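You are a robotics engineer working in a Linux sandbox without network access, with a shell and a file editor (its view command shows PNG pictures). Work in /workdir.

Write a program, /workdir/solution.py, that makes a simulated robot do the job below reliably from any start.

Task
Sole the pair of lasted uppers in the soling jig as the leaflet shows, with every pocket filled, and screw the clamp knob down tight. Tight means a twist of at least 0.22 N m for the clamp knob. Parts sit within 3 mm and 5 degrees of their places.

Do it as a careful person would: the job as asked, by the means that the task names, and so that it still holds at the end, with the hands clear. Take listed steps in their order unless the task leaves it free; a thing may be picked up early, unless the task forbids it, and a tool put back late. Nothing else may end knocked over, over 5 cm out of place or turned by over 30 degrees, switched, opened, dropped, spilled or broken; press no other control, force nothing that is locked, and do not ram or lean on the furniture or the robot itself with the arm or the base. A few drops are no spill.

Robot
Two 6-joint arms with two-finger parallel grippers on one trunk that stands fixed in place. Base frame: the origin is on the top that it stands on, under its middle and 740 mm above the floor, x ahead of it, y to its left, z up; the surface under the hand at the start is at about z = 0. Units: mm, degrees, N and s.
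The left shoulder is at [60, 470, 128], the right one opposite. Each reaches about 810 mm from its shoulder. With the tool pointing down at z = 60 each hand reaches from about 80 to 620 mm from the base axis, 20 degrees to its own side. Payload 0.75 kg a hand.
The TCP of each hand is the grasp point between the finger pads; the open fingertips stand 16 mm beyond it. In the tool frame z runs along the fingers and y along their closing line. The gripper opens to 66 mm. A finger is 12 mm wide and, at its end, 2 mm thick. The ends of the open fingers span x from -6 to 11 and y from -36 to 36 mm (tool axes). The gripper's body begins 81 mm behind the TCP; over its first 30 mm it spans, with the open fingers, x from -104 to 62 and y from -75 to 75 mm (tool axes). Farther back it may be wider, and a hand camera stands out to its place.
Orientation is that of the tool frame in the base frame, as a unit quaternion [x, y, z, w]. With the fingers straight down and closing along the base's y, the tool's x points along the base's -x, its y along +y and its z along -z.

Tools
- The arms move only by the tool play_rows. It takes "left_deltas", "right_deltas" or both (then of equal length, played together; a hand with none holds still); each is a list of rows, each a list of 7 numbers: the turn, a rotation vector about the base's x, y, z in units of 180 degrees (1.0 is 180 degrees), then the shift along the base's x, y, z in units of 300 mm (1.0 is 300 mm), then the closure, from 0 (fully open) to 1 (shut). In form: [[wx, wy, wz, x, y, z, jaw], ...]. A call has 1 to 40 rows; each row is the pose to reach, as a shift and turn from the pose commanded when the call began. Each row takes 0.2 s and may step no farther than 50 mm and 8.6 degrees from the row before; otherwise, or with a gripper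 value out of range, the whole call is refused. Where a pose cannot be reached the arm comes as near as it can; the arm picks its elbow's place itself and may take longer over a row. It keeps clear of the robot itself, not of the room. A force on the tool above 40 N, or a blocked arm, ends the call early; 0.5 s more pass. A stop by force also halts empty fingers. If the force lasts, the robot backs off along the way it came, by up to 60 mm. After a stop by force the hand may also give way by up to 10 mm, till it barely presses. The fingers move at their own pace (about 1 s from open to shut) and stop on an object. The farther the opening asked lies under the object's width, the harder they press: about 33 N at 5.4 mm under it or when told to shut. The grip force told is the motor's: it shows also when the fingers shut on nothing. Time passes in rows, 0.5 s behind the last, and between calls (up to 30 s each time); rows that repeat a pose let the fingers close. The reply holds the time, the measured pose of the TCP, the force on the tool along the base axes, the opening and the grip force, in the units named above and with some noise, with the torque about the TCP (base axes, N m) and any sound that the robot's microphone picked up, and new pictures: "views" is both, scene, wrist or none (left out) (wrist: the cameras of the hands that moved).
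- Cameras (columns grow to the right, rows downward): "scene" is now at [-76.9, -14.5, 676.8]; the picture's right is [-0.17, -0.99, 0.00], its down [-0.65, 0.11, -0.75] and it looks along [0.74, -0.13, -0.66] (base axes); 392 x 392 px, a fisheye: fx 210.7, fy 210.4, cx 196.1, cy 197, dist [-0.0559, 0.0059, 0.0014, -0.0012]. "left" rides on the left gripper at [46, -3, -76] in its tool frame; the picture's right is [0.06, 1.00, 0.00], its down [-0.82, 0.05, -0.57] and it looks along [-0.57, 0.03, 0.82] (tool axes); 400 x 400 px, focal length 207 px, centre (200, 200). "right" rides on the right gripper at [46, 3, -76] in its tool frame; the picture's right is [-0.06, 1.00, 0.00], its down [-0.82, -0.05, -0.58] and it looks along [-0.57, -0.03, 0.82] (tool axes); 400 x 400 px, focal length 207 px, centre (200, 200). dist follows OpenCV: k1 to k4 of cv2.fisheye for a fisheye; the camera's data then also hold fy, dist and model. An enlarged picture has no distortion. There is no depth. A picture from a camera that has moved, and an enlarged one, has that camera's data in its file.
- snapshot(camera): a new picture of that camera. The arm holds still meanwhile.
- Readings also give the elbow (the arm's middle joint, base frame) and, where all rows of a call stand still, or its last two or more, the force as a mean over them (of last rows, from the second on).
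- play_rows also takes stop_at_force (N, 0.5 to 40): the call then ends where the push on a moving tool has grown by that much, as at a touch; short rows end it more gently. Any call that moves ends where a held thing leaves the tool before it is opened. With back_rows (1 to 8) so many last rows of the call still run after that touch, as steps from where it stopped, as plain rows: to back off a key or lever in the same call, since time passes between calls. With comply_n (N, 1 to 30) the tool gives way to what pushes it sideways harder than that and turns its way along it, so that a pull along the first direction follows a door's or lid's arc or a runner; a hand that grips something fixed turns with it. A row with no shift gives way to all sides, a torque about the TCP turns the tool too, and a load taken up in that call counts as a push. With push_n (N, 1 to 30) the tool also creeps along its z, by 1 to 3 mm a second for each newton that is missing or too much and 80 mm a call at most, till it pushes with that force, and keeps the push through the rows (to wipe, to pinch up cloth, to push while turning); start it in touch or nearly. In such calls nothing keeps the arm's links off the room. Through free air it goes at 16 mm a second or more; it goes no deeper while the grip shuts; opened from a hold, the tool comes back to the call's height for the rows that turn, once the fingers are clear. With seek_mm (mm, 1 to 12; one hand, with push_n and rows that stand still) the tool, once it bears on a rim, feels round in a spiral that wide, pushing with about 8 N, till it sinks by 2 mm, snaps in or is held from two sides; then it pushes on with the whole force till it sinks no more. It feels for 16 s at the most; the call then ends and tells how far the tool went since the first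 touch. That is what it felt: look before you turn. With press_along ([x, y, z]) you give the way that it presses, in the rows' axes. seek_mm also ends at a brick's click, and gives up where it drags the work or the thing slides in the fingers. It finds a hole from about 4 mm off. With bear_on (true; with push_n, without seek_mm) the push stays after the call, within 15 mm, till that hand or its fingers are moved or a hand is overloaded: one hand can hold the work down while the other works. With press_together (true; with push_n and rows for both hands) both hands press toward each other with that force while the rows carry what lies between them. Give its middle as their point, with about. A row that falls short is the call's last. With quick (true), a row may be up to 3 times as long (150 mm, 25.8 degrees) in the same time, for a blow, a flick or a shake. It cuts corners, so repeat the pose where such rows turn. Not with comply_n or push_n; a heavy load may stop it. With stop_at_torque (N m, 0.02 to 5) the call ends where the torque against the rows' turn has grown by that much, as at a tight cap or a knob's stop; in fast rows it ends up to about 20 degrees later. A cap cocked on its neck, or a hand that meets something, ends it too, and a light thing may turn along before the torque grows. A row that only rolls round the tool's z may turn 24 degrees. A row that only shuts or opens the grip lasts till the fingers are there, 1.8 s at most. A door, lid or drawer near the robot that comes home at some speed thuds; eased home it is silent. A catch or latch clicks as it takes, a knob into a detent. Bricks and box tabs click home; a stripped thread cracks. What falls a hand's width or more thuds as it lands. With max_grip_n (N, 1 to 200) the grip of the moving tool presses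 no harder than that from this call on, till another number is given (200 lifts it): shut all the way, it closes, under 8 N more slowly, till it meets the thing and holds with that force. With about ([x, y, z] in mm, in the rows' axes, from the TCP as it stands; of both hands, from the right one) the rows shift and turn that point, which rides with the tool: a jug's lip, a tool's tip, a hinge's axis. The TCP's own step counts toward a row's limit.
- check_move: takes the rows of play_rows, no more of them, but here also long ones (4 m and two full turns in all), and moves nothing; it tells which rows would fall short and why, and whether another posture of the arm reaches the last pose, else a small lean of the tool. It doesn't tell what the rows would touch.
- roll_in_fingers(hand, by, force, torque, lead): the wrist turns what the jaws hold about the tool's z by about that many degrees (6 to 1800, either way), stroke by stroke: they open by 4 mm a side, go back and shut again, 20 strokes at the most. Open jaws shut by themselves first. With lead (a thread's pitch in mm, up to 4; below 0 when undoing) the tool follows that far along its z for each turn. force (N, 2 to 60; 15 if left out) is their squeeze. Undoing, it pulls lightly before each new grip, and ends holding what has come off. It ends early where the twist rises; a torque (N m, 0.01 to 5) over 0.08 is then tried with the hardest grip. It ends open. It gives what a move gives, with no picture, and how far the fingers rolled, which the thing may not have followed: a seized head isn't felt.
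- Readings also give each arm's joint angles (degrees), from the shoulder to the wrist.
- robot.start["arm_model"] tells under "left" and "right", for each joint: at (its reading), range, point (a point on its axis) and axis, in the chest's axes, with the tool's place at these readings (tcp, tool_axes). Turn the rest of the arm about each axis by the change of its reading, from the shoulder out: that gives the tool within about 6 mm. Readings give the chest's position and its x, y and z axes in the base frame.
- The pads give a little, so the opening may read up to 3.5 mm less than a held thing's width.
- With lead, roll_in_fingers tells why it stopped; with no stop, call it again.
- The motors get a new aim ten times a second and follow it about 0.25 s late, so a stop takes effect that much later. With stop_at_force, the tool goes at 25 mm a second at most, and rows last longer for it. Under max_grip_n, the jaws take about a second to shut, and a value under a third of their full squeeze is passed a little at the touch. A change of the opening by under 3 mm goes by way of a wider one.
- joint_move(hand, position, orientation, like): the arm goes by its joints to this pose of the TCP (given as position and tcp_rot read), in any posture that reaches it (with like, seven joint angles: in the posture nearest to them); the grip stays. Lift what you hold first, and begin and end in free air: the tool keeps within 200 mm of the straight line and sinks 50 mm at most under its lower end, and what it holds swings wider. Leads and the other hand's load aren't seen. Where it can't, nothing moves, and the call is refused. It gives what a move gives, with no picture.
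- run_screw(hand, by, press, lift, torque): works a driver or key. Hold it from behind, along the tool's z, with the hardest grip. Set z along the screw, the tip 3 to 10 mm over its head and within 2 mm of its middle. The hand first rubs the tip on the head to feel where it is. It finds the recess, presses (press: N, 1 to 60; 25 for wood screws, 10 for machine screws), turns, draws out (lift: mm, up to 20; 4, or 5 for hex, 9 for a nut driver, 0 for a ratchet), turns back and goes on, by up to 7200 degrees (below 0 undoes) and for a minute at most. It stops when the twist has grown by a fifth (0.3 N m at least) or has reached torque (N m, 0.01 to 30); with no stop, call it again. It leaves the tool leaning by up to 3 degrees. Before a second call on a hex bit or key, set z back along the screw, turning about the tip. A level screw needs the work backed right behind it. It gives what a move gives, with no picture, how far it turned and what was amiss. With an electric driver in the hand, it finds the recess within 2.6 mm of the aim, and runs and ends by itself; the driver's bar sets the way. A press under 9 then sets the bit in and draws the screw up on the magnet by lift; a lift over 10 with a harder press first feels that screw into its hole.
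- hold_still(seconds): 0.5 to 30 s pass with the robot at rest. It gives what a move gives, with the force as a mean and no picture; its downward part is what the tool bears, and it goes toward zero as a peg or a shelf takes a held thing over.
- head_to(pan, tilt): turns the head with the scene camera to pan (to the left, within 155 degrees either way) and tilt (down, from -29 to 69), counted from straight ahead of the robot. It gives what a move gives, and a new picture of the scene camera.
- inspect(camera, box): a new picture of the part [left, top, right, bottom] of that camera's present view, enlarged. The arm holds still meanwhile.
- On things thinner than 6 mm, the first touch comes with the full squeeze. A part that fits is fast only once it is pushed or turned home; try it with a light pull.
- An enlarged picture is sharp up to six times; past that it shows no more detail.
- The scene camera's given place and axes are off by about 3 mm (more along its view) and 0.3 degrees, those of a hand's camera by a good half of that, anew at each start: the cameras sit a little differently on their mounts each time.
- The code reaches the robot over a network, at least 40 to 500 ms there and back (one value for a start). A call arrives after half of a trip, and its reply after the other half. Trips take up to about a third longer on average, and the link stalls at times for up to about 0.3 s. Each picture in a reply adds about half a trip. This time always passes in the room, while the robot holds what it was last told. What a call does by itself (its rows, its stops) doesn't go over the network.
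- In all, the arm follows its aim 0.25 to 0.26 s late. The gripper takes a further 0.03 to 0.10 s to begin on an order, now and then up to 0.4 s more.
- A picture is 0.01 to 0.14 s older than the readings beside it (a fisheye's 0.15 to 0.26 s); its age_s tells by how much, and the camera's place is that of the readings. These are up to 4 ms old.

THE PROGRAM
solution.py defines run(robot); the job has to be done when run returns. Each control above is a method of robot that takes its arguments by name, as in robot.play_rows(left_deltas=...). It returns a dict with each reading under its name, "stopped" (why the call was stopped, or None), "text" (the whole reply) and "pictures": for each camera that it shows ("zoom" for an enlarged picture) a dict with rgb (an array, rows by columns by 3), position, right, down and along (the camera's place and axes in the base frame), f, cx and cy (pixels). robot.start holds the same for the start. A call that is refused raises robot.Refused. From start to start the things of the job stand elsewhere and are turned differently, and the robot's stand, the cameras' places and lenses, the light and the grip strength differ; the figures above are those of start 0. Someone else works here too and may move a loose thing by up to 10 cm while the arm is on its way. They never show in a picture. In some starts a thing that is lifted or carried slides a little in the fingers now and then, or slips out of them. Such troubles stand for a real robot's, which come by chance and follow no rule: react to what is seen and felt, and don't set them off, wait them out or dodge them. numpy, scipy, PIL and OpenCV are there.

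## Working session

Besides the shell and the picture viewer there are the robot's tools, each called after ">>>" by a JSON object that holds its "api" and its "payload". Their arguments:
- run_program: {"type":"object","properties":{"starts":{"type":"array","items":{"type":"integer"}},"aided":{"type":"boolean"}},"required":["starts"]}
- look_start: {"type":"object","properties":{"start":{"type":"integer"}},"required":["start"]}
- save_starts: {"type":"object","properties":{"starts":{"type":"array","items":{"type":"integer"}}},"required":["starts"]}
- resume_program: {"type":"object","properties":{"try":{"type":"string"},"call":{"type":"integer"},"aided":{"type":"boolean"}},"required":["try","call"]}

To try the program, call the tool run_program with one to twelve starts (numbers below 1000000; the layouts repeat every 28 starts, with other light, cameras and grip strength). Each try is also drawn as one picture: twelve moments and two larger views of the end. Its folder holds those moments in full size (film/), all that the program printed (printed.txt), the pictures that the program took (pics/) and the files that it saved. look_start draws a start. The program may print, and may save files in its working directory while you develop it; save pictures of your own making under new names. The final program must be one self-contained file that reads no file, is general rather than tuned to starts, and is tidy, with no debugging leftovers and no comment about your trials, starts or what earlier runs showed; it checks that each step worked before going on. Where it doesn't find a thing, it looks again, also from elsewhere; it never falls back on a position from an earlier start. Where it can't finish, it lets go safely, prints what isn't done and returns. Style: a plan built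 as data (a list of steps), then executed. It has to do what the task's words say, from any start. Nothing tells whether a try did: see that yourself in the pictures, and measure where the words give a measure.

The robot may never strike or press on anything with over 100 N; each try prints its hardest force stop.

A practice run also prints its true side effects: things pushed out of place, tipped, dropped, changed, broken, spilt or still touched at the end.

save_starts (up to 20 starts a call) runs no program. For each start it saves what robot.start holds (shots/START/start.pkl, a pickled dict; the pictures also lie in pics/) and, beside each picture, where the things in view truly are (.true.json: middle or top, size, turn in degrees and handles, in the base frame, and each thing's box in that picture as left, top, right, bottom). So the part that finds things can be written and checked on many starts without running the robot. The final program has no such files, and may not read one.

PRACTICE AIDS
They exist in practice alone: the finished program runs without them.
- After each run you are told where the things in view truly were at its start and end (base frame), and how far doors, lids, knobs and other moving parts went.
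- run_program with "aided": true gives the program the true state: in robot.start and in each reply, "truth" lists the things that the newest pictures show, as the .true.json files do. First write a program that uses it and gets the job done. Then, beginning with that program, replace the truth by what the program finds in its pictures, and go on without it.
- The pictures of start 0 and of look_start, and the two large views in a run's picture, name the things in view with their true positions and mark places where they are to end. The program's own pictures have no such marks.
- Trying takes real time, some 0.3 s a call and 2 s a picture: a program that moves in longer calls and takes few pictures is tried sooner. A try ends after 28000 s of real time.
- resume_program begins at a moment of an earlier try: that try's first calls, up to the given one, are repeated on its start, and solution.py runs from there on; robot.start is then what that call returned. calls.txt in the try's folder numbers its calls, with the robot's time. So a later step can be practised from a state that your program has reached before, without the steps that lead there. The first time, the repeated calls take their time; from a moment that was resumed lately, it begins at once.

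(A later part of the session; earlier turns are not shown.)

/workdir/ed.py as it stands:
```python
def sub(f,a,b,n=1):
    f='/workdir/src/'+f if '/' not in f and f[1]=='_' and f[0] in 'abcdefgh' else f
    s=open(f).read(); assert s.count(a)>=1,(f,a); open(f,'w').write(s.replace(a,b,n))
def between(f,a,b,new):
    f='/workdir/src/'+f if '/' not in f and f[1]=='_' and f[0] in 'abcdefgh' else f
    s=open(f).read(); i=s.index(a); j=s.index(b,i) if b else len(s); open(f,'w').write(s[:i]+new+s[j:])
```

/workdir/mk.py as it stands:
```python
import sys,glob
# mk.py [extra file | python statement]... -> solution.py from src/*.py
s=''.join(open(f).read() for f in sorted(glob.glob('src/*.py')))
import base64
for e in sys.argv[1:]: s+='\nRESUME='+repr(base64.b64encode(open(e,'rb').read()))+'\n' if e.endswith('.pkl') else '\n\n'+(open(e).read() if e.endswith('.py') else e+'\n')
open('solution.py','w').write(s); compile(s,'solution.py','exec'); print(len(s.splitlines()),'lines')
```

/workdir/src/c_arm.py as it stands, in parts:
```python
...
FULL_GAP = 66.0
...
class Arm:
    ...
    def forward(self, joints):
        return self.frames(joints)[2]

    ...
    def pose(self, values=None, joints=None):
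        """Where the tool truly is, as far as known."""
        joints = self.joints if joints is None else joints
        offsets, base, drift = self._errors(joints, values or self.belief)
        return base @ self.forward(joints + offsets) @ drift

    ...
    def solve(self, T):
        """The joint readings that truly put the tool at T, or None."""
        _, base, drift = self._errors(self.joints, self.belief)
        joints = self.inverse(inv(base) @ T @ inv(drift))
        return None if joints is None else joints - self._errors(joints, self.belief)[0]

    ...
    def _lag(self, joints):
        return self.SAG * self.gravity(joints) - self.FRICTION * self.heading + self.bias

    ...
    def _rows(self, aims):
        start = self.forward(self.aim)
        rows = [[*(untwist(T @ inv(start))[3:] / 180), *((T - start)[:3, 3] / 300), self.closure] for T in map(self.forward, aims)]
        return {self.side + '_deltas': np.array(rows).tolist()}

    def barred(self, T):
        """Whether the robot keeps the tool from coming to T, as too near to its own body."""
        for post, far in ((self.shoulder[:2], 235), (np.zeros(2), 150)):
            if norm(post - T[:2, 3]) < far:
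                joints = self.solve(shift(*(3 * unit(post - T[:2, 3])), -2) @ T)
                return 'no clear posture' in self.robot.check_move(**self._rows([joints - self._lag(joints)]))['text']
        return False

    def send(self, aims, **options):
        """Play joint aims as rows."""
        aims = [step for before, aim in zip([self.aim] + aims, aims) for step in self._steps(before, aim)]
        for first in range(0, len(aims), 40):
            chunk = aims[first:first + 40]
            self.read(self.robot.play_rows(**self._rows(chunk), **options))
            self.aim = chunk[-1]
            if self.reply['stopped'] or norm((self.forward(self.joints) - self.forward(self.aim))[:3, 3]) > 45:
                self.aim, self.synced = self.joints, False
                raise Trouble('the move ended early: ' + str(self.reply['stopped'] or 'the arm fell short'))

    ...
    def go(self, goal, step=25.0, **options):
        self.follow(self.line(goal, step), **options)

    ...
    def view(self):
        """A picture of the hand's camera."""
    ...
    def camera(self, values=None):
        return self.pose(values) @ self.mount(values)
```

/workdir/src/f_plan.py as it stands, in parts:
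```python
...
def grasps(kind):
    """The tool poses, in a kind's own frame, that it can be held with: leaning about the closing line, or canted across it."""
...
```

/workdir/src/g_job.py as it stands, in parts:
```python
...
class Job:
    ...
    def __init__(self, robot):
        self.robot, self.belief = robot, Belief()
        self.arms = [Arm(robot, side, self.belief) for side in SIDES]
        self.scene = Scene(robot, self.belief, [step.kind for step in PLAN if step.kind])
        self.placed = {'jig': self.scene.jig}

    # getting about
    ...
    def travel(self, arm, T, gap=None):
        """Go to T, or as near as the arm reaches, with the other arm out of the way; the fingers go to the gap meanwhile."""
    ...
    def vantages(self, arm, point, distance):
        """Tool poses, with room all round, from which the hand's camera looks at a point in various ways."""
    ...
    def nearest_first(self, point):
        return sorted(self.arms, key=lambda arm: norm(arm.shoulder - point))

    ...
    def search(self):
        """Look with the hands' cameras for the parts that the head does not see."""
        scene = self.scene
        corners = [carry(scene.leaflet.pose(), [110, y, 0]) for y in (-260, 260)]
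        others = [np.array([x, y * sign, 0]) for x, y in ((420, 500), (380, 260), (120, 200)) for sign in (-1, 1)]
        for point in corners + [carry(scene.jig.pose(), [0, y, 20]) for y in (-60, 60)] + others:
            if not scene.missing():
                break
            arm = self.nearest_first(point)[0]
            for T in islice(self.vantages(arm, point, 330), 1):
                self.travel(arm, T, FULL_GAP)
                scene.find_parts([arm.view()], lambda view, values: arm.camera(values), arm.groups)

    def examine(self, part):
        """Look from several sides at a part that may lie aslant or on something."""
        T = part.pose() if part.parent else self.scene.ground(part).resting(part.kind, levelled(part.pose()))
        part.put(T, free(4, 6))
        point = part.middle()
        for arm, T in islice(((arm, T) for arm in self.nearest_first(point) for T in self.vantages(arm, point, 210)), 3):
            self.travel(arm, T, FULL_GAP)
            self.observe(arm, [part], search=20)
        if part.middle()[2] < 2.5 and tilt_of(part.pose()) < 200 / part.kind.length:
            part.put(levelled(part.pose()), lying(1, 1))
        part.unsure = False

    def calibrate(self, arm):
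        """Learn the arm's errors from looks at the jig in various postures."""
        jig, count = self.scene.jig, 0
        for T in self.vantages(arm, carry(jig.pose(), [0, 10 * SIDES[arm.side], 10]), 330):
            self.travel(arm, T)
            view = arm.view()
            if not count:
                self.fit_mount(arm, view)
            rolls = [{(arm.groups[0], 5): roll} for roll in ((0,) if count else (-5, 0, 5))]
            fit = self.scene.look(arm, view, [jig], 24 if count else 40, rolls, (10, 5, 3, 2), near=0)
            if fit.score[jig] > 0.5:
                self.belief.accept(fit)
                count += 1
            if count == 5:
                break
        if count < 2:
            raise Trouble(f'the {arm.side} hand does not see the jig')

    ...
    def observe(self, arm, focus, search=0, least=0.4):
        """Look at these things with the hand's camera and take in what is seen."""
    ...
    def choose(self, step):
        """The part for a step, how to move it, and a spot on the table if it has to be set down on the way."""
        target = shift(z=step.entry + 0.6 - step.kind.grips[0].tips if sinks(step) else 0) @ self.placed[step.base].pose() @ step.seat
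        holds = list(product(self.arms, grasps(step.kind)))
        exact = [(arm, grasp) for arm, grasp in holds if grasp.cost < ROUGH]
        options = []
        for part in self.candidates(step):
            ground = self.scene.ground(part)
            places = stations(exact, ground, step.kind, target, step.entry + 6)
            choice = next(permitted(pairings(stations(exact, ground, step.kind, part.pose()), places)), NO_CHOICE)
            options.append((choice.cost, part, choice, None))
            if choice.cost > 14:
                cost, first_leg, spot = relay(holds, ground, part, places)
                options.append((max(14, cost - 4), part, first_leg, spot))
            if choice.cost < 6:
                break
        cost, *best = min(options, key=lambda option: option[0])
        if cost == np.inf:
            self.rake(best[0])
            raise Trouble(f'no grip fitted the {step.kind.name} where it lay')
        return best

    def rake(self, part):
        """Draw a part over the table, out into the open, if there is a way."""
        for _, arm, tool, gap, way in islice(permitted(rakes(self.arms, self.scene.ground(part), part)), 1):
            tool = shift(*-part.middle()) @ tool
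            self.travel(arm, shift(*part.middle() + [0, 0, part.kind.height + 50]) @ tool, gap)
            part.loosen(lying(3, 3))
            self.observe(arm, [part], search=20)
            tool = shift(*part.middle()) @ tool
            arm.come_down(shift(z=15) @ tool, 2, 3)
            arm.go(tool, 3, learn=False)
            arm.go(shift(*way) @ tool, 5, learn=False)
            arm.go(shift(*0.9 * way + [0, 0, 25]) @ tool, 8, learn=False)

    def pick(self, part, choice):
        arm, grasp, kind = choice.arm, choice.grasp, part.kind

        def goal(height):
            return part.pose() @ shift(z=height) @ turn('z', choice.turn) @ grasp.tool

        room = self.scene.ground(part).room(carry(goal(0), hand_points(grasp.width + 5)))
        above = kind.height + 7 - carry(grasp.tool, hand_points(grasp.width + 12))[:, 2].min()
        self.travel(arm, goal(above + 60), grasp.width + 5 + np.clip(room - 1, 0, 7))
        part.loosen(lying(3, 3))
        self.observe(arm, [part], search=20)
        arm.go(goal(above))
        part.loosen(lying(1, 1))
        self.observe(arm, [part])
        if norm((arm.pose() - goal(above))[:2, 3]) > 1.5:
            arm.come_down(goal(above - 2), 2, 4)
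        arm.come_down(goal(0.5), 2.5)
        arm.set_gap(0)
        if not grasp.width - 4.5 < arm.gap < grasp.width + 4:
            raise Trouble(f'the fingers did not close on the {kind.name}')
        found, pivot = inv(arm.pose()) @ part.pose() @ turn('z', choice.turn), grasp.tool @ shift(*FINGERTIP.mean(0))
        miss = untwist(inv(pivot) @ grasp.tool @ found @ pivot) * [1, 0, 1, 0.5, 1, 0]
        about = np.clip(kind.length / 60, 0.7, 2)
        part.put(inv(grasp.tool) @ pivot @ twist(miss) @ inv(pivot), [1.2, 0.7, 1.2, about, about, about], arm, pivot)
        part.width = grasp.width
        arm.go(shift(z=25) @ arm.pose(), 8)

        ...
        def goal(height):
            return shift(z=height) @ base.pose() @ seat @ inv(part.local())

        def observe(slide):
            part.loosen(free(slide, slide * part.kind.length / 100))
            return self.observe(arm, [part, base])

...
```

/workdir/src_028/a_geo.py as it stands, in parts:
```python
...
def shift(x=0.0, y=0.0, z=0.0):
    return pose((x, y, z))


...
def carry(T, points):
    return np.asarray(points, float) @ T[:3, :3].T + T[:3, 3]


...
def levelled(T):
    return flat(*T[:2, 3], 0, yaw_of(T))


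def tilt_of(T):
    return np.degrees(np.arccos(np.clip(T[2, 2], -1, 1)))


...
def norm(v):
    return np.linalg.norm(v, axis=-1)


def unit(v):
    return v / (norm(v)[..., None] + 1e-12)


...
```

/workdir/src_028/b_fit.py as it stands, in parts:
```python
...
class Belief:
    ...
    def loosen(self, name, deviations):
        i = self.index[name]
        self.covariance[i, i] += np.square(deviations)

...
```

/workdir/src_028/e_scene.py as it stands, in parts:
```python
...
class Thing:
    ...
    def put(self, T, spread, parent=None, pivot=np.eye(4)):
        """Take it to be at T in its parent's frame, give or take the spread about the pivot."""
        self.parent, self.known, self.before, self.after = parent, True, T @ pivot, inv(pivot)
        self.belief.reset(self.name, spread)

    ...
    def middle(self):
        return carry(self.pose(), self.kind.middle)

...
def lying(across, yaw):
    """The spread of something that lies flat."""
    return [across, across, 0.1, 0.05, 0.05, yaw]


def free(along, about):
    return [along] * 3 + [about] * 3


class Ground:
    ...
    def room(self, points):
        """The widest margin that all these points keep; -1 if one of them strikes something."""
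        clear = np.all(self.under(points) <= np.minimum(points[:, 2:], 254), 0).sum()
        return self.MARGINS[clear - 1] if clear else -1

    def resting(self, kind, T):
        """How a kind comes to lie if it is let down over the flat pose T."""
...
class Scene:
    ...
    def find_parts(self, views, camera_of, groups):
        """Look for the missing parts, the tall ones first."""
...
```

```bash
cd /workdir && grep -h "SHORT" runs/028_*/out.txt runs/023_*/out.txt runs/021_*/out.txt 2>/dev/null| cut -c1-220 | sort | uniq -c | sort -rn | head; grep -H "STOP play" runs/02[1-9]_*/out.txt runs/03*/out.txt | grep -v torque | cut -c1-200 | head -20; ls runs/030_start1/film
```

```text
runs/021_start10/out.txt:  STOP play_rows stopped in row 4 (left hand): the held thing left the tool; the commanded pose is now the measured one
runs/021_start10/out.txt:  STOP play_rows stopped in row 4 (right hand): the force on the tool passed its limit at 48 N (the readings are from after the stop); the commanded pose is now the measured o
runs/021_start10/out.txt:  STOP play_rows stopped in row 4 (right hand): the force on the tool passed its limit at 40 N (the readings are from after the stop); the commanded pose is now the measured o
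runs/021_start10/out.txt:  STOP play_rows stopped in row 4 (right hand): the force on the tool passed its limit at 49 N (the readings are from after the stop); the commanded pose is now the measured o
runs/021_start10/out.txt:  STOP play_rows stopped in row 4 (right hand): the force on the tool passed its limit at 48 N (the readings are from after the stop); the commanded pose is now the measured o
runs/021_start10/out.txt:  STOP play_rows stopped in row 4 (right hand): the force on the tool passed its limit at 47 N (the readings are from after the stop); the commanded pose is now the measured o
runs/021_start10/out.txt:  STOP play_rows stopped in row 4 (right hand): the force on the tool passed its limit at 52 N (the readings are from after the stop); the commanded pose is now the measured o
runs/021_start4/out.txt:  STOP play_rows stopped in row 16 (left hand): the held thing left the tool; the commanded pose is now the measured one
runs/021_start7/out.txt:  STOP play_rows stopped in row 5 (right hand): the force on the tool passed its limit at 40 N (the readings are from after the stop); the commanded pose is now the measured on
runs/021_start7/out.txt:  STOP play_rows stopped in row 17 (left hand): the arm was blocked (hand on something outside); the commanded pose is now the measured one
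runs/023_start10/out.txt:  STOP play_rows stopped in row 5 (left hand): the held thing left the tool; the commanded pose is now the measured one
runs/023_start12/out.txt:  STOP play_rows stopped in row 3 (left hand): the force on the tool passed its limit at 40 N (the readings are from after the stop); the commanded pose is now the measured on
runs/023_start12/out.txt:  STOP play_rows stopped in row 3 (left hand): the force on the tool passed its limit at 40 N (the readings are from after the stop); the commanded pose is now the measured on
runs/023_start15/out.txt:  STOP play_rows stopped in row 3 (left hand): the force on the tool passed its limit at 40 N (the readings are from after the stop); the commanded pose is now the measured on
runs/023_start15/out.txt:  STOP play_rows stopped in row 4 (left hand): the arm was blocked (hand on something outside); the commanded pose is now the measured one
runs/023_start15/out.txt:  STOP play_rows stopped in row 4 (left hand): the force on the tool passed its limit at 41 N (the readings are from after the stop); the commanded pose is now the measured on
runs/023_start15/out.txt:  STOP play_rows stopped in row 5 (left hand): the force on the tool passed its limit at 45 N (the readings are from after the stop); the commanded pose is now the measured on
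runs/023_start15/out.txt:  STOP play_rows stopped in row 5 (left hand): the force on the tool passed its limit at 50 N (the readings are from after the stop); the commanded pose is now the measured on
runs/023_start15/out.txt:  STOP play_rows stopped in row 5 (left hand): the force on the tool passed its limit at 47 N (the readings are from after the stop); the commanded pose is now the measured on
runs/023_start15/out.txt:  STOP play_rows stopped in row 4 (left hand): the force on the tool passed its limit at 40 N (the readings are from after the stop); the commanded pose is now the measured on
00_0s.png
01_30s.png
02_49s.png
03_60s.png
04_92s.png
05_104s.png
06_135s.png
07_151s.png
08_192s.png
09_222s.png
10_267s.png
11_281s.png
```

View /workdir/runs/030_start1/film.png

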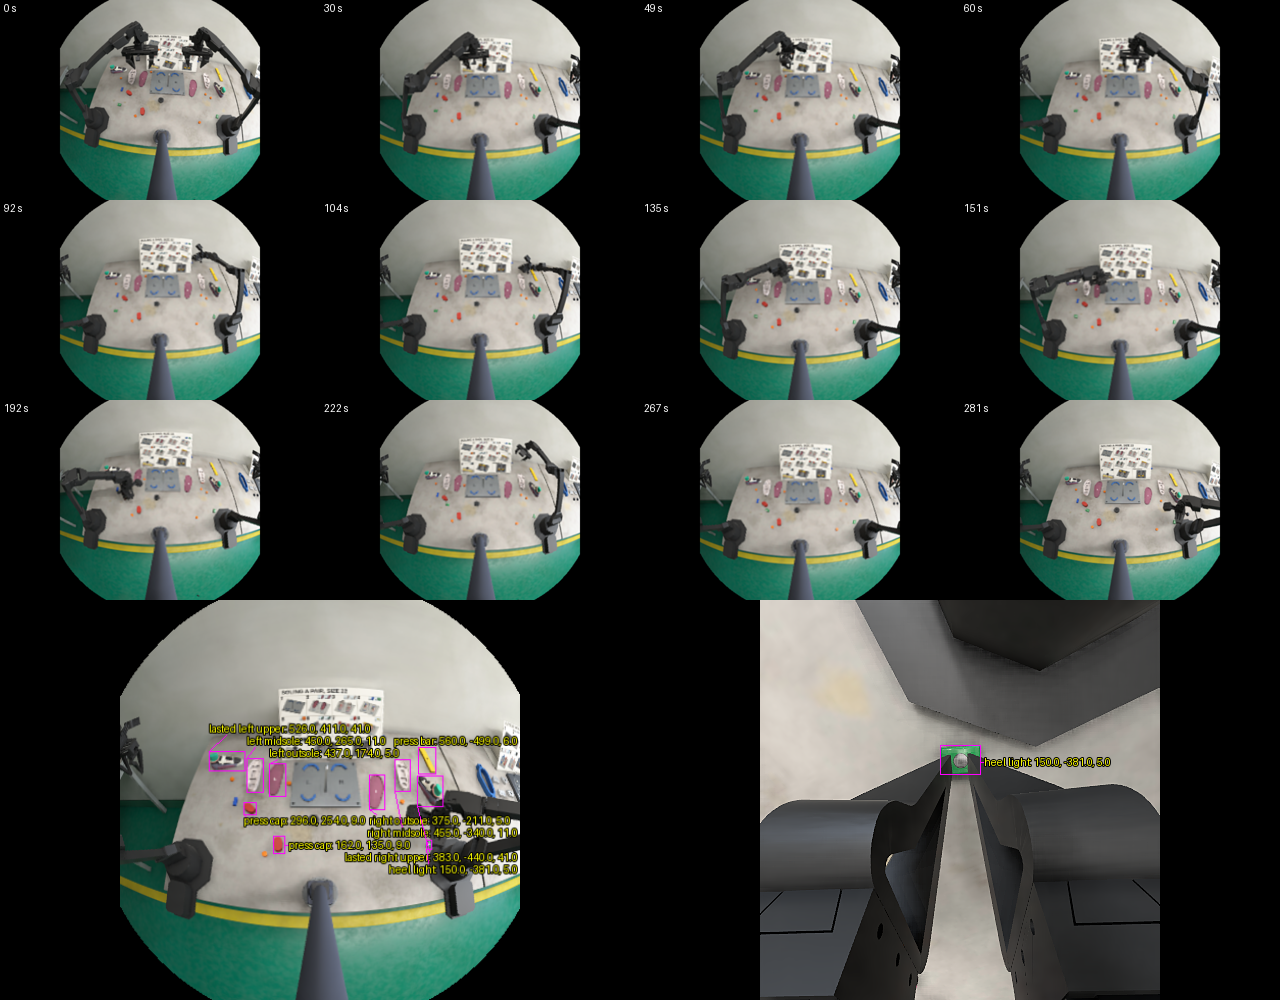

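```bash
cd /workdir && grep -n -B8 -A2 "passed its limit" runs/021_start10/out.txt | cut -c1-200 | head -50; echo ------; grep -n -B6 -A2 "passed its limit" runs/023_start12/out.txt | cut -c1-200 | head -30; echo; grep -H "STOP play" runs/028_*/out.txt | grep -v torque | cut -c1-150
```

```text
36-   miss [-1.3  0.2  1.7 -0.5 -0.6  0.6] proud 2.7 [ 1.8 -2.9  9.7]
37-  gap 61.1 -> 61.5 0.1N z 31.4 F [ 1.37 -2.36  5.35]
38-  L24 t outsole 0:0.77/429 sur 2.3 arm [-0.3  0.1  0. ] own [-0.5  0.7  0.1  0.2 -1.1  0.1]
39-   rests [-0.5  0.7  0.1  0.2 -1.1  0.1]
40-== right outsole call 77 t 163
41-  choice right outsole 1 [ 288. -210.] right cost 2.7 w 56 lean 6 
42-  L25 t outsole 1:0.85/333 sur 2.5 arm [0.7 0.1 1.1] own [-2.2  5.7  0.1  0.  -0.  -0.3]
43-  L26 t outsole 1:0.83/434 sur 1.1 arm [-0.2  0.2  0.1] own [-0.4  0.7  0.   0.  -0.   0. ]
44:  STOP play_rows stopped in row 4 (right hand): the force on the tool passed its limit at 48 N (the readings are from after the stop); the commanded pose is now the measured one
45:right outsole: the move was stopped: stopped in row 4 (right hand): the force on the tool passed its limit at 48 N (the readings are from after the stop); the commanded pose is now the measured one
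46-== right outsole call 93 t 184
47-  choice right outsole 1 [ 288. -212.] right cost 2.7 w 56 lean 6 
48-  L27 t outsole 1:0.85/332 sur 1.4 arm [0.2 0.2 0.1] own [-1.9  4.1  0.   0.  -0.  -0.3]
49-  L28 t outsole 1:0.84/435 sur 1.5 arm [-0.1  0.2  0.4] own [-0.8  0.7  0.1  0.  -0.  -0. ]
50:  STOP play_rows stopped in row 4 (right hand): the force on the tool passed its limit at 40 N (the readings are from after the stop); the commanded pose is now the measured one
51:right outsole: the move was stopped: stopped in row 4 (right hand): the force on the tool passed its limit at 40 N (the readings are from after the stop); the commanded pose is now the measured one
52-== right outsole call 110 t 212
53-  choice right outsole 1 [ 288. -212.] right cost 2.7 w 56 lean 6 
54-  L29 t outsole 1:0.84/328 sur 1.4 arm [0.2 0.1 0.2] own [-1.7  3.5  0.   0.  -0.  -0.4]
55-  L30 t outsole 1:0.84/433 sur 1.2 arm [ 0.   0.1 -0.1] own [-0.6  0.8 -0.   0.  -0.   0. ]
56:  STOP play_rows stopped in row 4 (right hand): the force on the tool passed its limit at 49 N (the readings are from after the stop); the commanded pose is now the measured one
57:right outsole: the move was stopped: stopped in row 4 (right hand): the force on the tool passed its limit at 49 N (the readings are from after the stop); the commanded pose is now the measured one
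58-== right outsole call 125 t 241
59-  choice right outsole 1 [ 289. -213.] right cost 2.7 w 56 lean 6 
60-  L31 t outsole 1:0.84/336 sur 1.1 arm [0.1 0.1 0.1] own [-1.4  2.7  0.   0.  -0.  -0.4]
61-  L32 t outsole 1:0.84/432 sur 1.0 arm [-0.   0.1  0. ] own [-0.5  0.8  0.   0.  -0.   0.1]
62:  STOP play_rows stopped in row 4 (right hand): the force on the tool passed its limit at 48 N (the readings are from after the stop); the commanded pose is now the measured one
63:right outsole: the move was stopped: stopped in row 4 (right hand): the force on the tool passed its limit at 48 N (the readings are from after the stop); the commanded pose is now the measured one
64-== right outsole call 140 t 269
65-  choice right outsole 1 [ 289. -213.] right cost 2.7 w 56 lean 6 
66-  L33 t outsole 1:0.84/327 sur 0.9 arm [ 0.   0.1 -0. ] own [-1.1  2.4 -0.   0.  -0.  -0.4]
67-  L34 t outsole 1:0.83/434 sur 0.9 arm [0.  0.1 0.1] own [-0.5  0.7  0.   0.  -0.   0. ]
68:  STOP play_rows stopped in row 4 (right hand): the force on the tool passed its limit at 47 N (the readings are from after the stop); the commanded pose is now the measured one
69:right outsole: the move was stopped: stopped in row 4 (right hand): the force on the tool passed its limit at 47 N (the readings are from after the stop); the commanded pose is now the measured one
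70-== right outsole call 157 t 298
71-  choice right outsole 1 [ 289. -213.] right cost 2.7 w 56 lean 6 
72-  L35 t outsole 1:0.86/337 sur 0.9 arm [0.1 0.1 0. ] own [-1.5  2.4  0.   0.  -0.  -0.4]
73-  L36 t outsole 1:0.83/436 sur 0.7 arm [-0.   0.1  0.1] own [-0.2  0.5  0.   0.  -0.   0. ]
74:  STOP play_rows stopped in row 4 (right hand): the force on the tool passed its limit at 52 N (the readings are from after the stop); the commanded pose is now the measured one
75:right outsole: the move was stopped: stopped in row 4 (right hand): the force on the tool passed its limit at 52 N (the readings are from after the stop); the commanded pose is now the measured one
76-Not done: right outsole, left midsole, right midsole, left arch shank, right arch shank, left heel light, right heel light, left heel pad, left outer pad, left inner pad, right heel pad, right oute
77-END calls 167 t 325.7 real 460
------
23-  L20 t outsole 0:0.81/467 jig:0.89/122 sur 1.5 arm [ 0.4  0.  -0.1] own [-0.5 -0.   0.   0.  -0.1  0. ]
24-  L21 t outsole 0:0.81/479 jig:0.91/134 sur 4.6 arm [ 0. -0. -0.] own [-0.9 -0.  -0.1  0.1 -2.9 -0.1]
25-  L22 t outsole 0:0.81/479 jig:0.90/103 sur 1.0 arm [-0.  -0.2 -0.2] own [ 0.1 -0.   0.1  0.  -0.2 -0. ]
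26-  L23 t outsole 0:0.79/485 jig:0.85/154 sur 3.5 arm [ 0.  -0.1 -0.1] own [-0.5 -0.  -0.1 -0.1 -2.3 -0. ]
27-  L24 t outsole 0:0.79/485 jig:0.94/137 sur 0.6 arm [ 0.  -0.1 -0. ] own [ 0.2  0.   0.1  0.1 -0.1  0. ]
28-  L25 t outsole 0:0.80/490 jig:0.94/160 sur 3.1 arm [ 0.1  0.1 -0.1] own [-0.4  0.  -0.   0.1 -2.  -0.1]
29:  STOP play_rows stopped in row 3 (left hand): the force on the tool passed its limit at 40 N (the readings are from after the stop); the commanded pose is now the measured one
30:left outsole: the move was stopped: stopped in row 3 (left hand): the force on the tool passed its limit at 40 N (the readings are from after the stop); the commanded pose is now the measured one
31-  gap 65.1 -> 64.4 0.0N z 17.2 F [ 3.29 -2.94 16.11]
32-== left outsole call 106 t 206
--
44-  L35 t outsole 0:0.83/463 jig:0.87/104 sur 0.8 arm [ 0.2 -0.  -0.1] own [-0.2 -0.   0.   0.   0.1 -0. ]
45-  L36 t outsole 0:0.81/473 jig:0.87/128 sur 4.2 arm [-0.  -0.1  0.2] own [-0.8 -0.  -0.   0.  -2.5 -0. ]
46-  L37 t outsole 0:0.81/473 jig:0.91/108 sur 1.1 arm [ 0.1 -0.1 -0.2] own [ 0.1  0.   0.1  0.  -0.2 -0. ]
47-  L38 t outsole 0:0.81/476 jig:0.89/150 sur 2.4 arm [-0.1  0.1 -0.2] own [-0.2 -0.   0.  -0.1 -1.3 -0. ]
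48-  L39 t outsole 0:0.81/476 jig:0.89/136 sur 1.1 arm [ 0.2  0.1 -0. ] own [ 0.2  0.   0.1  0.  -0.1 -0. ]
49-  L40 t outsole 0:0.81/480 jig:0.92/156 sur 2.1 arm [-0.1  0.   0. ] own [-0.2  0.  -0.   0.  -1.4 -0.1]
50:  STOP play_rows stopped in row 3 (left hand): the force on the tool passed its limit at 40 N (the readings are from after the stop); the commanded pose is now the measured one
51:left outsole: the move was stopped: stopped in row 3 (left hand): the force on the tool passed its limit at 40 N (the readings are from after the stop); the commanded pose is now the measured one
52-  gap 65.1 -> 65.4 0.1N z 19.6 F [ 0.88 -0.62  0.36]
53-== left outsole call 184 t 350

runs/028_start10/out.txt:  STOP play_rows stopped in row 4 (left hand): the held thing left the tool; the commanded pose is now the measured one
runs/028_start10/out.txt:  STOP play_rows stopped in row 4 (left hand): the held thing left the tool; the commanded pose is now the measured one
runs/028_start15/out.txt:  STOP play_rows stopped in row 4 (left hand): the held thing left the tool; the commanded pose is now the measured one
```

```bash
cd /workdir && head -30 src/a_geo.py && python - <<'EOF'
from ed import *
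between('c_arm.py', "    def barred(self, T):", "    def send(self", '''    def barred(self, T):
        """Whether the robot keeps the tool from coming down to T, or a little beyond, as too near to its own body."""
        for post, far in ((self.shoulder[:2], 235), (np.zeros(2), 150)):
            if norm(post - T[:2, 3]) < far:
                descent = [self.solve(shift(*(7 * unit(post - T[:2, 3])), z) @ T) for z in (120, 60, 20, -3)]
                if any(joints is None for joints in descent):
                    return True
                path = [*np.linspace(self.joints, descent[0], 7)[1:], *descent[1:]]
                answer = self.robot.check_move(**self._rows([joints - self._lag(joints) for joints in path]))
                return f' {len(path)} (' in answer['text']
        return False

''')
sub('c_arm.py', """            if self.reply['stopped'] or norm((self.forward(self.joints) - self.forward(self.aim))[:3, 3]) > 45:
""", """            behind = norm((self.forward(self.joints) - self.forward(self.aim))[:3, 3])
            if self.reply['stopped'] or behind > 45 or 'out of reach' in self.reply['text']:
""")
between('g_job.py', "    def examine(self, part):", "    def calibrate(", '''    def find_by_hand(self, arm):
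        self.scene.find_parts([arm.view()], lambda view, values: arm.camera(values), arm.groups)

    def examine(self, part):
        """Look from several sides at a part that may lie aslant, on something, or otherwise than the head saw it."""
        ground, point = self.scene.ground(part), part.middle()
        part.put(part.pose() if part.parent else ground.resting(part.kind, levelled(part.pose())), free(4, 6))
        for arm, T in islice(((arm, T) for arm in self.nearest_first(point) for T in self.vantages(arm, point, 210)), 3):
            self.travel(arm, T, FULL_GAP)
            try:
                self.observe(arm, [part], search=20)
            except Trouble:
                part.known = False
                self.find_by_hand(arm)
                if not part.known:
                    raise
                part.loosen(free(2, 4))
        in_the_open = ground.room(carry(levelled(part.pose()), part.kind.feet + [0, 0, 0.5])) >= 2
        if in_the_open or part.middle()[2] < 2.5 and tilt_of(part.pose()) < 200 / part.kind.length:
            part.put(levelled(part.pose()), lying(1, 1))
        part.unsure = False

''')
sub('g_job.py', """                scene.find_parts([arm.view()], lambda view, values: arm.camera(values), arm.groups)

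    def find_by""", """                self.find_by_hand(arm)

    def find_by""")
sub('g_job.py', """        self.placed = {'jig': self.scene.jig}
""", """        self.placed, self.failed_holds = {'jig': self.scene.jig}, set()
""")
sub('g_job.py', """        holds = list(product(self.arms, grasps(step.kind)))
""", """        holds = [(arm, grasp) for arm, grasp in product(self.arms, grasps(step.kind)) if (arm, id(grasp)) not in self.failed_holds]
""")
sub('g_job.py', """        part.loosen(lying(3, 3))
        self.observe(arm, [part], search=20)
        arm.go(goal(above))
        part.loosen(lying(1, 1))
        self.observe(arm, [part])
""", """        part.loosen(lying(3, 3))
        part.unsure = True
        self.observe(arm, [part], search=20)
        self.failed_holds.add((arm, id(grasp)))
        arm.go(goal(above))
        part.loosen(lying(1, 1))
        self.observe(arm, [part])
""")
sub('g_job.py', """        part.width = grasp.width
        arm.go""", """        part.width, part.unsure = grasp.width, False
        self.failed_holds.clear()
        arm.go""")
EOF
grep -n "def levelled" -A8 src/a_geo.py; grep -n "feet" src/d_shapes.py; cat src/d_shapes.py | sed -n 1,209p
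```

```text
from collections import namedtuple
from functools import cache
from itertools import cycle, islice, product

import cv2
import numpy as np
from scipy.optimize import linprog
from scipy.spatial import ConvexHull
from scipy.spatial.transform import Rotation


# ---------------------------------------------------------------- geometry (mm; poses are 4 x 4)

def pose(p=(0, 0, 0), R=None):
    T = np.eye(4)
    T[:3, 3] = p
    if R is not None:
        T[:3, :3] = R
    return T


def turn(axis, degrees):
    c, s = np.cos(np.radians(degrees)), np.sin(np.radians(degrees))
    i, j = {'x': (1, 2), 'y': (2, 0), 'z': (0, 1)}[axis]
    T = np.eye(4)
    T[i, i], T[i, j], T[j, i], T[j, j] = c, -s, s, c
    return T


def shift(x=0.0, y=0.0, z=0.0):
59:def levelled(T):
60-    return flat(*T[:2, 3], 0, yaw_of(T))
61-
62-
63-def tilt_of(T):
64-    return np.degrees(np.arccos(np.clip(T[2, 2], -1, 1)))
65-
66-
67-def wrap(degrees, period=360.0):
61:            self.skin, self.feet = skin(prism(blocks[0][0], 0, 3), 7), skin(prism(grown(blocks[0][0], -3), 0, 0.1), 4)


# ---------------------------------------------------------------- the hand, the jig and the parts

def look_of(*rgb):
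    """The colour weighting that is blind to every shade of this colour, and rises toward grey."""
    colour = unit(np.array(rgb, float))
    look = 1 - colour.sum() * colour
    return tuple(look / np.abs(look).max())


def tint_of(*rgb):
    """The colour weighting that is blind to every grey, and rises away from this colour."""
    look = np.mean(rgb) - np.array(rgb, float)
    return tuple(look / np.abs(look).max())


DARK, BRIGHT = (1 / 3, 1 / 3, 1 / 3), (-1 / 3, -1 / 3, -1 / 3)
BLUE, TEAL, GREEN, MAGENTA = (50, 95, 190), (50, 185, 145), (50, 145, 70), (165, 82, 115)
YELLOW, ORANGE, RED, PINK = (215, 180, 45), (230, 125, 40), (185, 52, 42), (215, 135, 130)

FINGERTIP = np.array([[8.4, 0.0, 17.7], [-1.3, 0.0, 16.3]])
FINGER_EDGE = np.array([[14.04, 14.82, -12], [8.41, 0.48, 17.67], [-1.23, -0.07, 16.27], [-21.52, 5.53, -40]])
FINGER_BLADE = np.vstack([FINGERTIP, FINGERTIP + [0, 2, 0], [[-26, 6, -52], [-26, 26, -52], [18, 4, -37], [18, 24, -37]]])
FINGER_ROOT = np.array([[x, y, z] for x, z in ((18, -37), (27, -43), (29, -54), (18, -80), (-26, -52), (-22, -80))
                        for y in (4.5, 27)])
FINGERS = {side: Shape(2.0).line((FINGER_EDGE * [1, side, 1])[::side], DARK, closed=False)
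           .solid(np.maximum(FINGER_BLADE, [-99, 2.9, -99]) * [1, side, 1]).solid(FINGER_ROOT * [1, side, 1]) for side in (-1, 1)}
FINGER_SKIN = np.vstack([skin(FINGER_BLADE, 2.5), skin(FINGER_ROOT, 6)])
BODY_SKIN = np.vstack([skin(prism(outline, low, high), 7) for outline, low, high in (
    (rectangle(46, 152), -105, -71), (rectangle(42, 24, 43), -100, -63),
    (rectangle(84, 46, -63), -140, -90), (circle(38, 8), -235, -105))])


def hand_points(gap):
    """Points on the hand, in the tool frame."""
    finger = FINGER_SKIN + [0, gap / 2, 0]
    return np.vstack([finger, finger * [1, -1, 1], BODY_SKIN])


Grip = namedtuple('Grip', 'x y yaw width tips cost')
ROUGH = 3.4  # a grip that costs this much or more only serves to move a part about the table
Colour = namedtuple('Colour', 'hue saturation brightness relief', defaults=[0])


class Kind:
    """One sort of thing, in its own frame with z = 0 at its underside.

    shapes, sunk: what the cameras see of it, free and in its place.  blocks: (outline, height), the room that it takes.
    grips: where the fingertips may close on it.  turns: the turns about z that leave it the same.
    colour and patch: the tint, relative to the table's, and the (outline, height) that it is found by.
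    """

    def __init__(self, name, shapes, blocks, grips=(), turns=(0,), colour=None, patch=None):
        self.name, self.shapes, self.blocks, self.grips, self.turns = name, shapes, blocks, grips, turns
        self.colour, self.patch, self.sunk = colour, patch or blocks[0], shapes
        self.middle = np.r_[(self.patch[0].min(0) + self.patch[0].max(0)) / 2, 0]
        self.height = max(height for _, height in blocks)
        self.length = np.ptp(blocks[0][0], axis=0).max()
        if grips:
            self.skin, self.feet = skin(prism(blocks[0][0], 0, 3), 7), skin(prism(grown(blocks[0][0], -3), 0, 0.1), 4)


ANY_TURN, HALF_TURN = tuple(range(0, 360, 15)), (0, 180)

PLATE_TOP = 12.0
STUD_X, STUD_RADIUS, STUD_TOP = -41.4, 3.8, 151.7
HEEL_ARC = np.array([[-59.6, 86.0], [-66.8, 83.5], [-75.2, 78.0], [-80.9, 69.5], [-82.0, 62.2],
                     [-80.8, 54.8], [-76.1, 47.2], [-67.9, 41.4], [-59.8, 38.2]])
TOE_ARC = np.array([[58.6, 26.8], [68.4, 29.1], [77.0, 33.8], [83.0, 40.3], [86.2, 47.8], [86.7, 55.4],
                    [85.9, 62.2], [82.3, 69.7], [75.5, 77.0], [69.1, 81.3], [61.2, 85.4]])
LETTERS = {'left': [[10.9, 69.5], [-10.7, 69.4], [-11.1, 53.2], [-7.3, 53.4], [-7.3, 65.1], [10.9, 65.1]],
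           'right': [[9.2, -54.2], [-9.0, -54.1], [-9.3, -57.9], [-2.1, -57.9], [-2.7, -62.8], [-9.0, -66.8], [-10.5, -72.5],
                     [-2.0, -66.5], [1.0, -69.5], [4.6, -70.3], [7.8, -68.7], [9.6, -64.5]]}
LEFT_SOLE = np.array([
    [-77.0, -6.7], [-73.0, -11.8], [-66.3, -16.5], [-54.7, -19.9], [-43.0, -22.2], [-30.2, -23.6], [-16.4, -25.1],
    [-2.4, -26.6], [11.6, -28.0], [25.6, -29.2], [38.9, -30.0], [48.6, -30.1], [58.8, -29.0], [66.8, -26.0],
    [72.9, -21.9], [76.7, -17.0], [78.5, -11.6], [78.7, -5.1], [77.1, 1.5], [73.0, 7.4], [65.2, 13.6], [54.2, 19.2],
    [42.6, 23.4], [30.7, 26.8], [20.5, 28.1], [11.2, 27.8], [-1.9, 26.5], [-15.8, 25.0], [-29.6, 23.5], [-42.0, 22.0],
    [-53.2, 19.7], [-64.9, 16.7], [-72.7, 11.8], [-76.7, 6.9], [-78.3, 2.2], [-78.3, -1.9]])
SOLE_WIDTHS = ((-25, 48.5), (-12, 50.9), (0, 53.3), (12, 55.7))
OUTSOLE_FLOOR, MIDSOLE_BED, POCKET_DEPTH = 3.0, 17.0, 10.0
ROUND_POCKETS, LIGHT_POCKET, SHANK_POCKET = ((-53.1, -0.1), (40.15, 7.95), (40.15, -13.95)), (-27.45, -0.1), (5.0, -0.1)
NECK, NECK_TOP, CAP_SEAT = (-43.7, -1.05), 81.7, 75.0
UPPER_LINES = ([[-16.7, 17.3, 44.4], [-13.4, 13.2, 49.2], [-9.0, 7.8, 54.7], [-7.2, -0.2, 57.0],
                [-8.4, -8.4, 55.2], [-11.8, -13.3, 51.1], [-15.4, -17.9, 46.8]],
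               [[-1.1, -18.4, 41.7], [2.4, -13.7, 45.6], [5.0, -8.3, 48.9], [5.9, -0.3, 50.4],
                [4.7, 7.4, 48.6], [0.3, 15.8, 43.0], [-4.1, 18.1, 39.6]],
               [[50.1, -25.1, 11.6], [61.6, -21.5, 13.8], [68.8, -15.8, 14.7], [71.1, -8.6, 14.6],
                [69.6, -0.7, 14.0], [63.2, 5.8, 14.5], [52.6, 13.0, 13.1]])
BAR_SEAT, THREAD_START = 125.0, 145.0


def jig_kind():
    arcs, plate, stud = Shape(), Shape(-1.0), Shape()
    outline = rectangle(207.7, 248.1)
    blocks = [(outline, PLATE_TOP), (circle(STUD_RADIUS + 1, 12, STUD_X), STUD_TOP + 2)]
    for middle in (HEEL_ARC, TOE_ARC, mirrored(HEEL_ARC), mirrored(TOE_ARC)):
        along = unit(np.gradient(middle, axis=0))
        out = np.c_[along[:, 1], -along[:, 0]]
        blocks.append((np.vstack([middle + 4.2 * out, (middle - 4.2 * out)[::-1]]), PLATE_TOP + 6))
        for k in range(len(middle) - 1):
            m, n = middle[k:k + 2], out[k:k + 2]
            arcs.piece(np.vstack([prism(m + 4.16 * n, PLATE_TOP, PLATE_TOP + 5.86), prism(m - 4.16 * n, PLATE_TOP, PLATE_TOP + 4.16),
                                  at_height(m - 2.46 * n, PLATE_TOP + 5.86)]), look_of(*BLUE), group='arcs')
    plate.line(at_height(outline, PLATE_TOP), DARK, True, 0.5).solid(prism(outline, -5, PLATE_TOP))
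    for x, y in rectangle(188, 228):
        plate.piece(prism(circle(4.83, 6, x, y), PLATE_TOP, PLATE_TOP + 1.5), DARK)
    for letter in LETTERS.values():
        plate.line(at_height(letter, PLATE_TOP), DARK)
    rod = prism(circle(STUD_RADIUS, 16, STUD_X), PLATE_TOP, STUD_TOP)
    return Kind('jig', [arcs, plate, stud.piece(rod, DARK, True).solid(rod)], blocks)


def leaflet_kind(lean=0.53):
    """The leaflet leans back from its lower edge, whose middle is its origin."""
    corners = np.array([[262 * lean, 210, 264], [0, 210, 2], [0, -210, 2], [262 * lean, -210, 264]])
    sheet = Shape().line(corners, BRIGHT, closed=False).solid(np.vstack([corners, corners + [20, 0, 0]]))
    steps = [(rectangle(196 - z * lean, 424, 97 + z * lean / 2), z + 10) for z in range(0, 260, 10)]
    return Kind('leaflet', [sheet], steps)


def sided(side, points):
    return np.array(points, float) if side == 'left' else mirrored(points)


def sole_grips(extra, tips, rim, floor):
    """Across the whole sole or, where there is no room beside it, on its rim."""
    across = [Grip(x, 0, yaw, width + extra, tips, abs(x) / 25) for x, width in SOLE_WIDTHS for yaw in HALF_TURN]
    edge = (dict(SOLE_WIDTHS)[0] + extra - rim) / 2
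    return across + [Grip(0, sign * edge, yaw + 5.5 * sign, rim, floor + 0.8, 9) for sign in (-1, 1) for yaw in HALF_TURN]


def sole_edge(side, margin, z):
    return at_height(sided(side, grown(LEFT_SOLE, margin)), z)


def outsole_kind(side):
    outline, inner = (sole_edge(side, margin, 0)[:, :2] for margin in (1.4, -1.58))
    letter = np.array(LETTERS[side])
    letter = 0.47 * (letter - (letter.min(0) + letter.max(0)) / 2) - [2.3, 0.4]
    shape = Shape(0.5).piece(np.vstack([sole_edge(side, 2.0, 3.0), sole_edge(side, 1.38, 8.6)]), look_of(*MAGENTA), weight=0.6)
    shape.piece(np.vstack([sole_edge(side, 1.38, 3.0), sole_edge(side, 1.3, 8.9)]), tint_of(*MAGENTA), weight=0.6)
    shape.line(at_height(inner, 7.0), DARK, weight=0.3).line(at_height(letter, 3.95), BRIGHT, weight=2).solid(prism(outline, -1.5, 7))
    return Kind(side + ' outsole', [shape], [(outline, OUTSOLE_FLOOR), (band(outline, inner), 9)], sole_grips(2.8, 2.5, 2.9, OUTSOLE_FLOOR),
                colour=Colour(28, 0.22, (-1.6, 0.2)), patch=(outline, 6))


def midsole_kind(side):
    outline, inner = (sole_edge(side, margin, 0)[:, :2] for margin in (0.9, -2.66))
    shape = Shape(-0.3)
    for pocket in [circle(9.5, 20, *centre) for centre in ROUND_POCKETS] + [rectangle(18.9, 26.8, *LIGHT_POCKET),
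                                                                            rectangle(35.0, 15.3, *SHANK_POCKET)]:
        shape.line(at_height(sided(side, pocket), 17.3), DARK)
    shape.line(at_height(inner, 21.2), DARK, weight=0.3).line(sole_edge(side, -0.5, 23.9), BRIGHT, weight=0.4)
    shape.solid(prism(outline, -1, MIDSOLE_BED - 1.2))
    return Kind(side + ' midsole', [shape], [(outline, MIDSOLE_BED), (band(outline, inner), 23)], sole_grips(2.6, 13, 3.5, MIDSOLE_BED),
                colour=Colour(None, 0.3, (-0.9, 2.0), 0.04), patch=(outline, 18))


def upper_kind(side):
    centre = np.multiply(NECK, [1, SIDES[side]])
    base, neck = sided(side, grown(LEFT_SOLE, -4)), oval(38.8, 18.6, 2.71) + centre
    peg = np.vstack([prism(neck, 50, NECK_TOP - 1.5), at_height(grown(neck, -1.5), NECK_TOP)])
    ring, angle = oval(49.9, 25.3, 2.28, -1.0, 16) + centre, np.arange(16) * np.pi / 8
    rise = 55.2 + 1.8 * np.cos(angle) + 5.4 * np.cos(2 * angle) - 0.4 * np.cos(3 * angle)
    collar = np.vstack([np.c_[grown(ring, 3.1 * c), rise + 3.1 * s] for c, s in circle(1.0, 12)[[-2, -1, 0, 1, 2, 3]]])
    *strap, toe = (sided(side, line) for line in UPPER_LINES)
    bulk = np.vstack([prism(base, 1, 10), toe, collar, *strap, [[-73, 0, 30], [-62, 14, 30], [-62, -14, 30]]])
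    top = Shape(1).piece(peg, look_of(*TEAL), group='neck').piece(np.c_[grown(ring, -2.3), rise], tint_of(*TEAL), group='neck', weight=0.3).solid(peg)
    body = Shape(1).piece(collar, tint_of(*PINK), weight=0.5).line(toe, DARK, closed=False).solid(bulk - [0, 0, 4])
    body.piece(prism(base, 1, 8), DARK, True, 'body', 0.5).piece(bulk, DARK, group='body', weight=0)
    for edge in strap:
        body.line(edge, BRIGHT, closed=False)
    blocks = [(base, 24), (oval(120, 48, 3, -16), 42), (oval(84, 38, 3, -34), 58), (grown(ring, 3), 64), (neck, NECK_TOP)]
    return Kind('lasted ' + side + ' upper', [top, body], blocks, [Grip(*centre, yaw, 18.5, 67, 0) for yaw in HALF_TURN],
                colour=Colour(-173, 0.5, (-1.6, 0.4)), patch=(grown(neck, 3), 75))


def block_kind(name, outline, height, bevel, rgb, colour, turns, tips, hole=0.0):
    """A part that is one bevelled prism, held across its middle."""
    body = bevelled(outline, height, bevel)
    shape = Shape(0.3).piece(body, look_of(*rgb) if rgb else DARK).solid(body)
    if rgb:
        shape.piece(body, tint_of(*rgb), weight=0.5)
    if hole:
        shape.line(at_height(circle(hole), height - 0.5), DARK)
    length, width = np.ptp(outline, axis=0)
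    grips = [Grip(0, 0, 0, width, tips, 1.5 * (width > length + 1))]
    if length > FULL_GAP:
        grips += [Grip(x, 0, 0, width, tips, ROUGH + abs(x) / 25) for x in (-50, -25, 25, 50)]
    elif turns == HALF_TURN:
        grips.append(Grip(0, 0, 90, length, tips, 0 if length < 40 else ROUGH))
    if height == POCKET_DEPTH:
        grips += [grip._replace(tips=height, cost=ROUGH + 3) for grip in grips]
    kind = Kind(name, [shape], [(outline, height)], grips, turns, colour)
    if height == POCKET_DEPTH:
        kind.sunk = [Shape().line(at_height(grown(outline, -bevel / 4), height - bevel / 2), look_of(*rgb))]
    return kind


JIG, LEAFLET = jig_kind(), leaflet_kind()
OUTSOLE, MIDSOLE, UPPER = ({side: make(side) for side in SIDES} for make in (outsole_kind, midsole_kind, upper_kind))
SHANK = block_kind('arch shank', rectangle(33.7, 13.85), 10, 0.45, BLUE, Colour(124, 0.45, (-2, 0.3)), HALF_TURN, 5)
LIGHT = block_kind('heel light', rectangle(17.7, 25.6), 10, 0.7, GREEN, Colour(-143, 0.35, (-2, 0.3)), HALF_TURN, 5)
PAD = block_kind('cushion pad', circle(8.83), 10, 1.0, ORANGE, Colour(-57, 0.45, (-1.5, 0.4)), ANY_TURN, 5)
CAP = block_kind('press cap', oval(48.6, 28.3, 2.67), 18, 1.0, RED, Colour(-5, 0.5, (-2, 0.2)), HALF_TURN, 5)
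BAR = block_kind('press bar', rectangle(155.5, 27.6), 12, 0.3, YELLOW, Colour(-84, 0.55, (-1.2, 0.6)), HALF_TURN, 2.5, 4.7)
KNOB = block_kind('clamp knob', circle(18), 18, 1.0, None, Colour(None, 0.4, (-4, -0.55)), ANY_TURN, 5, 4.4)
```

```bash
cd /workdir && python mk.py t_dev.py
```

```text
2015 lines
```

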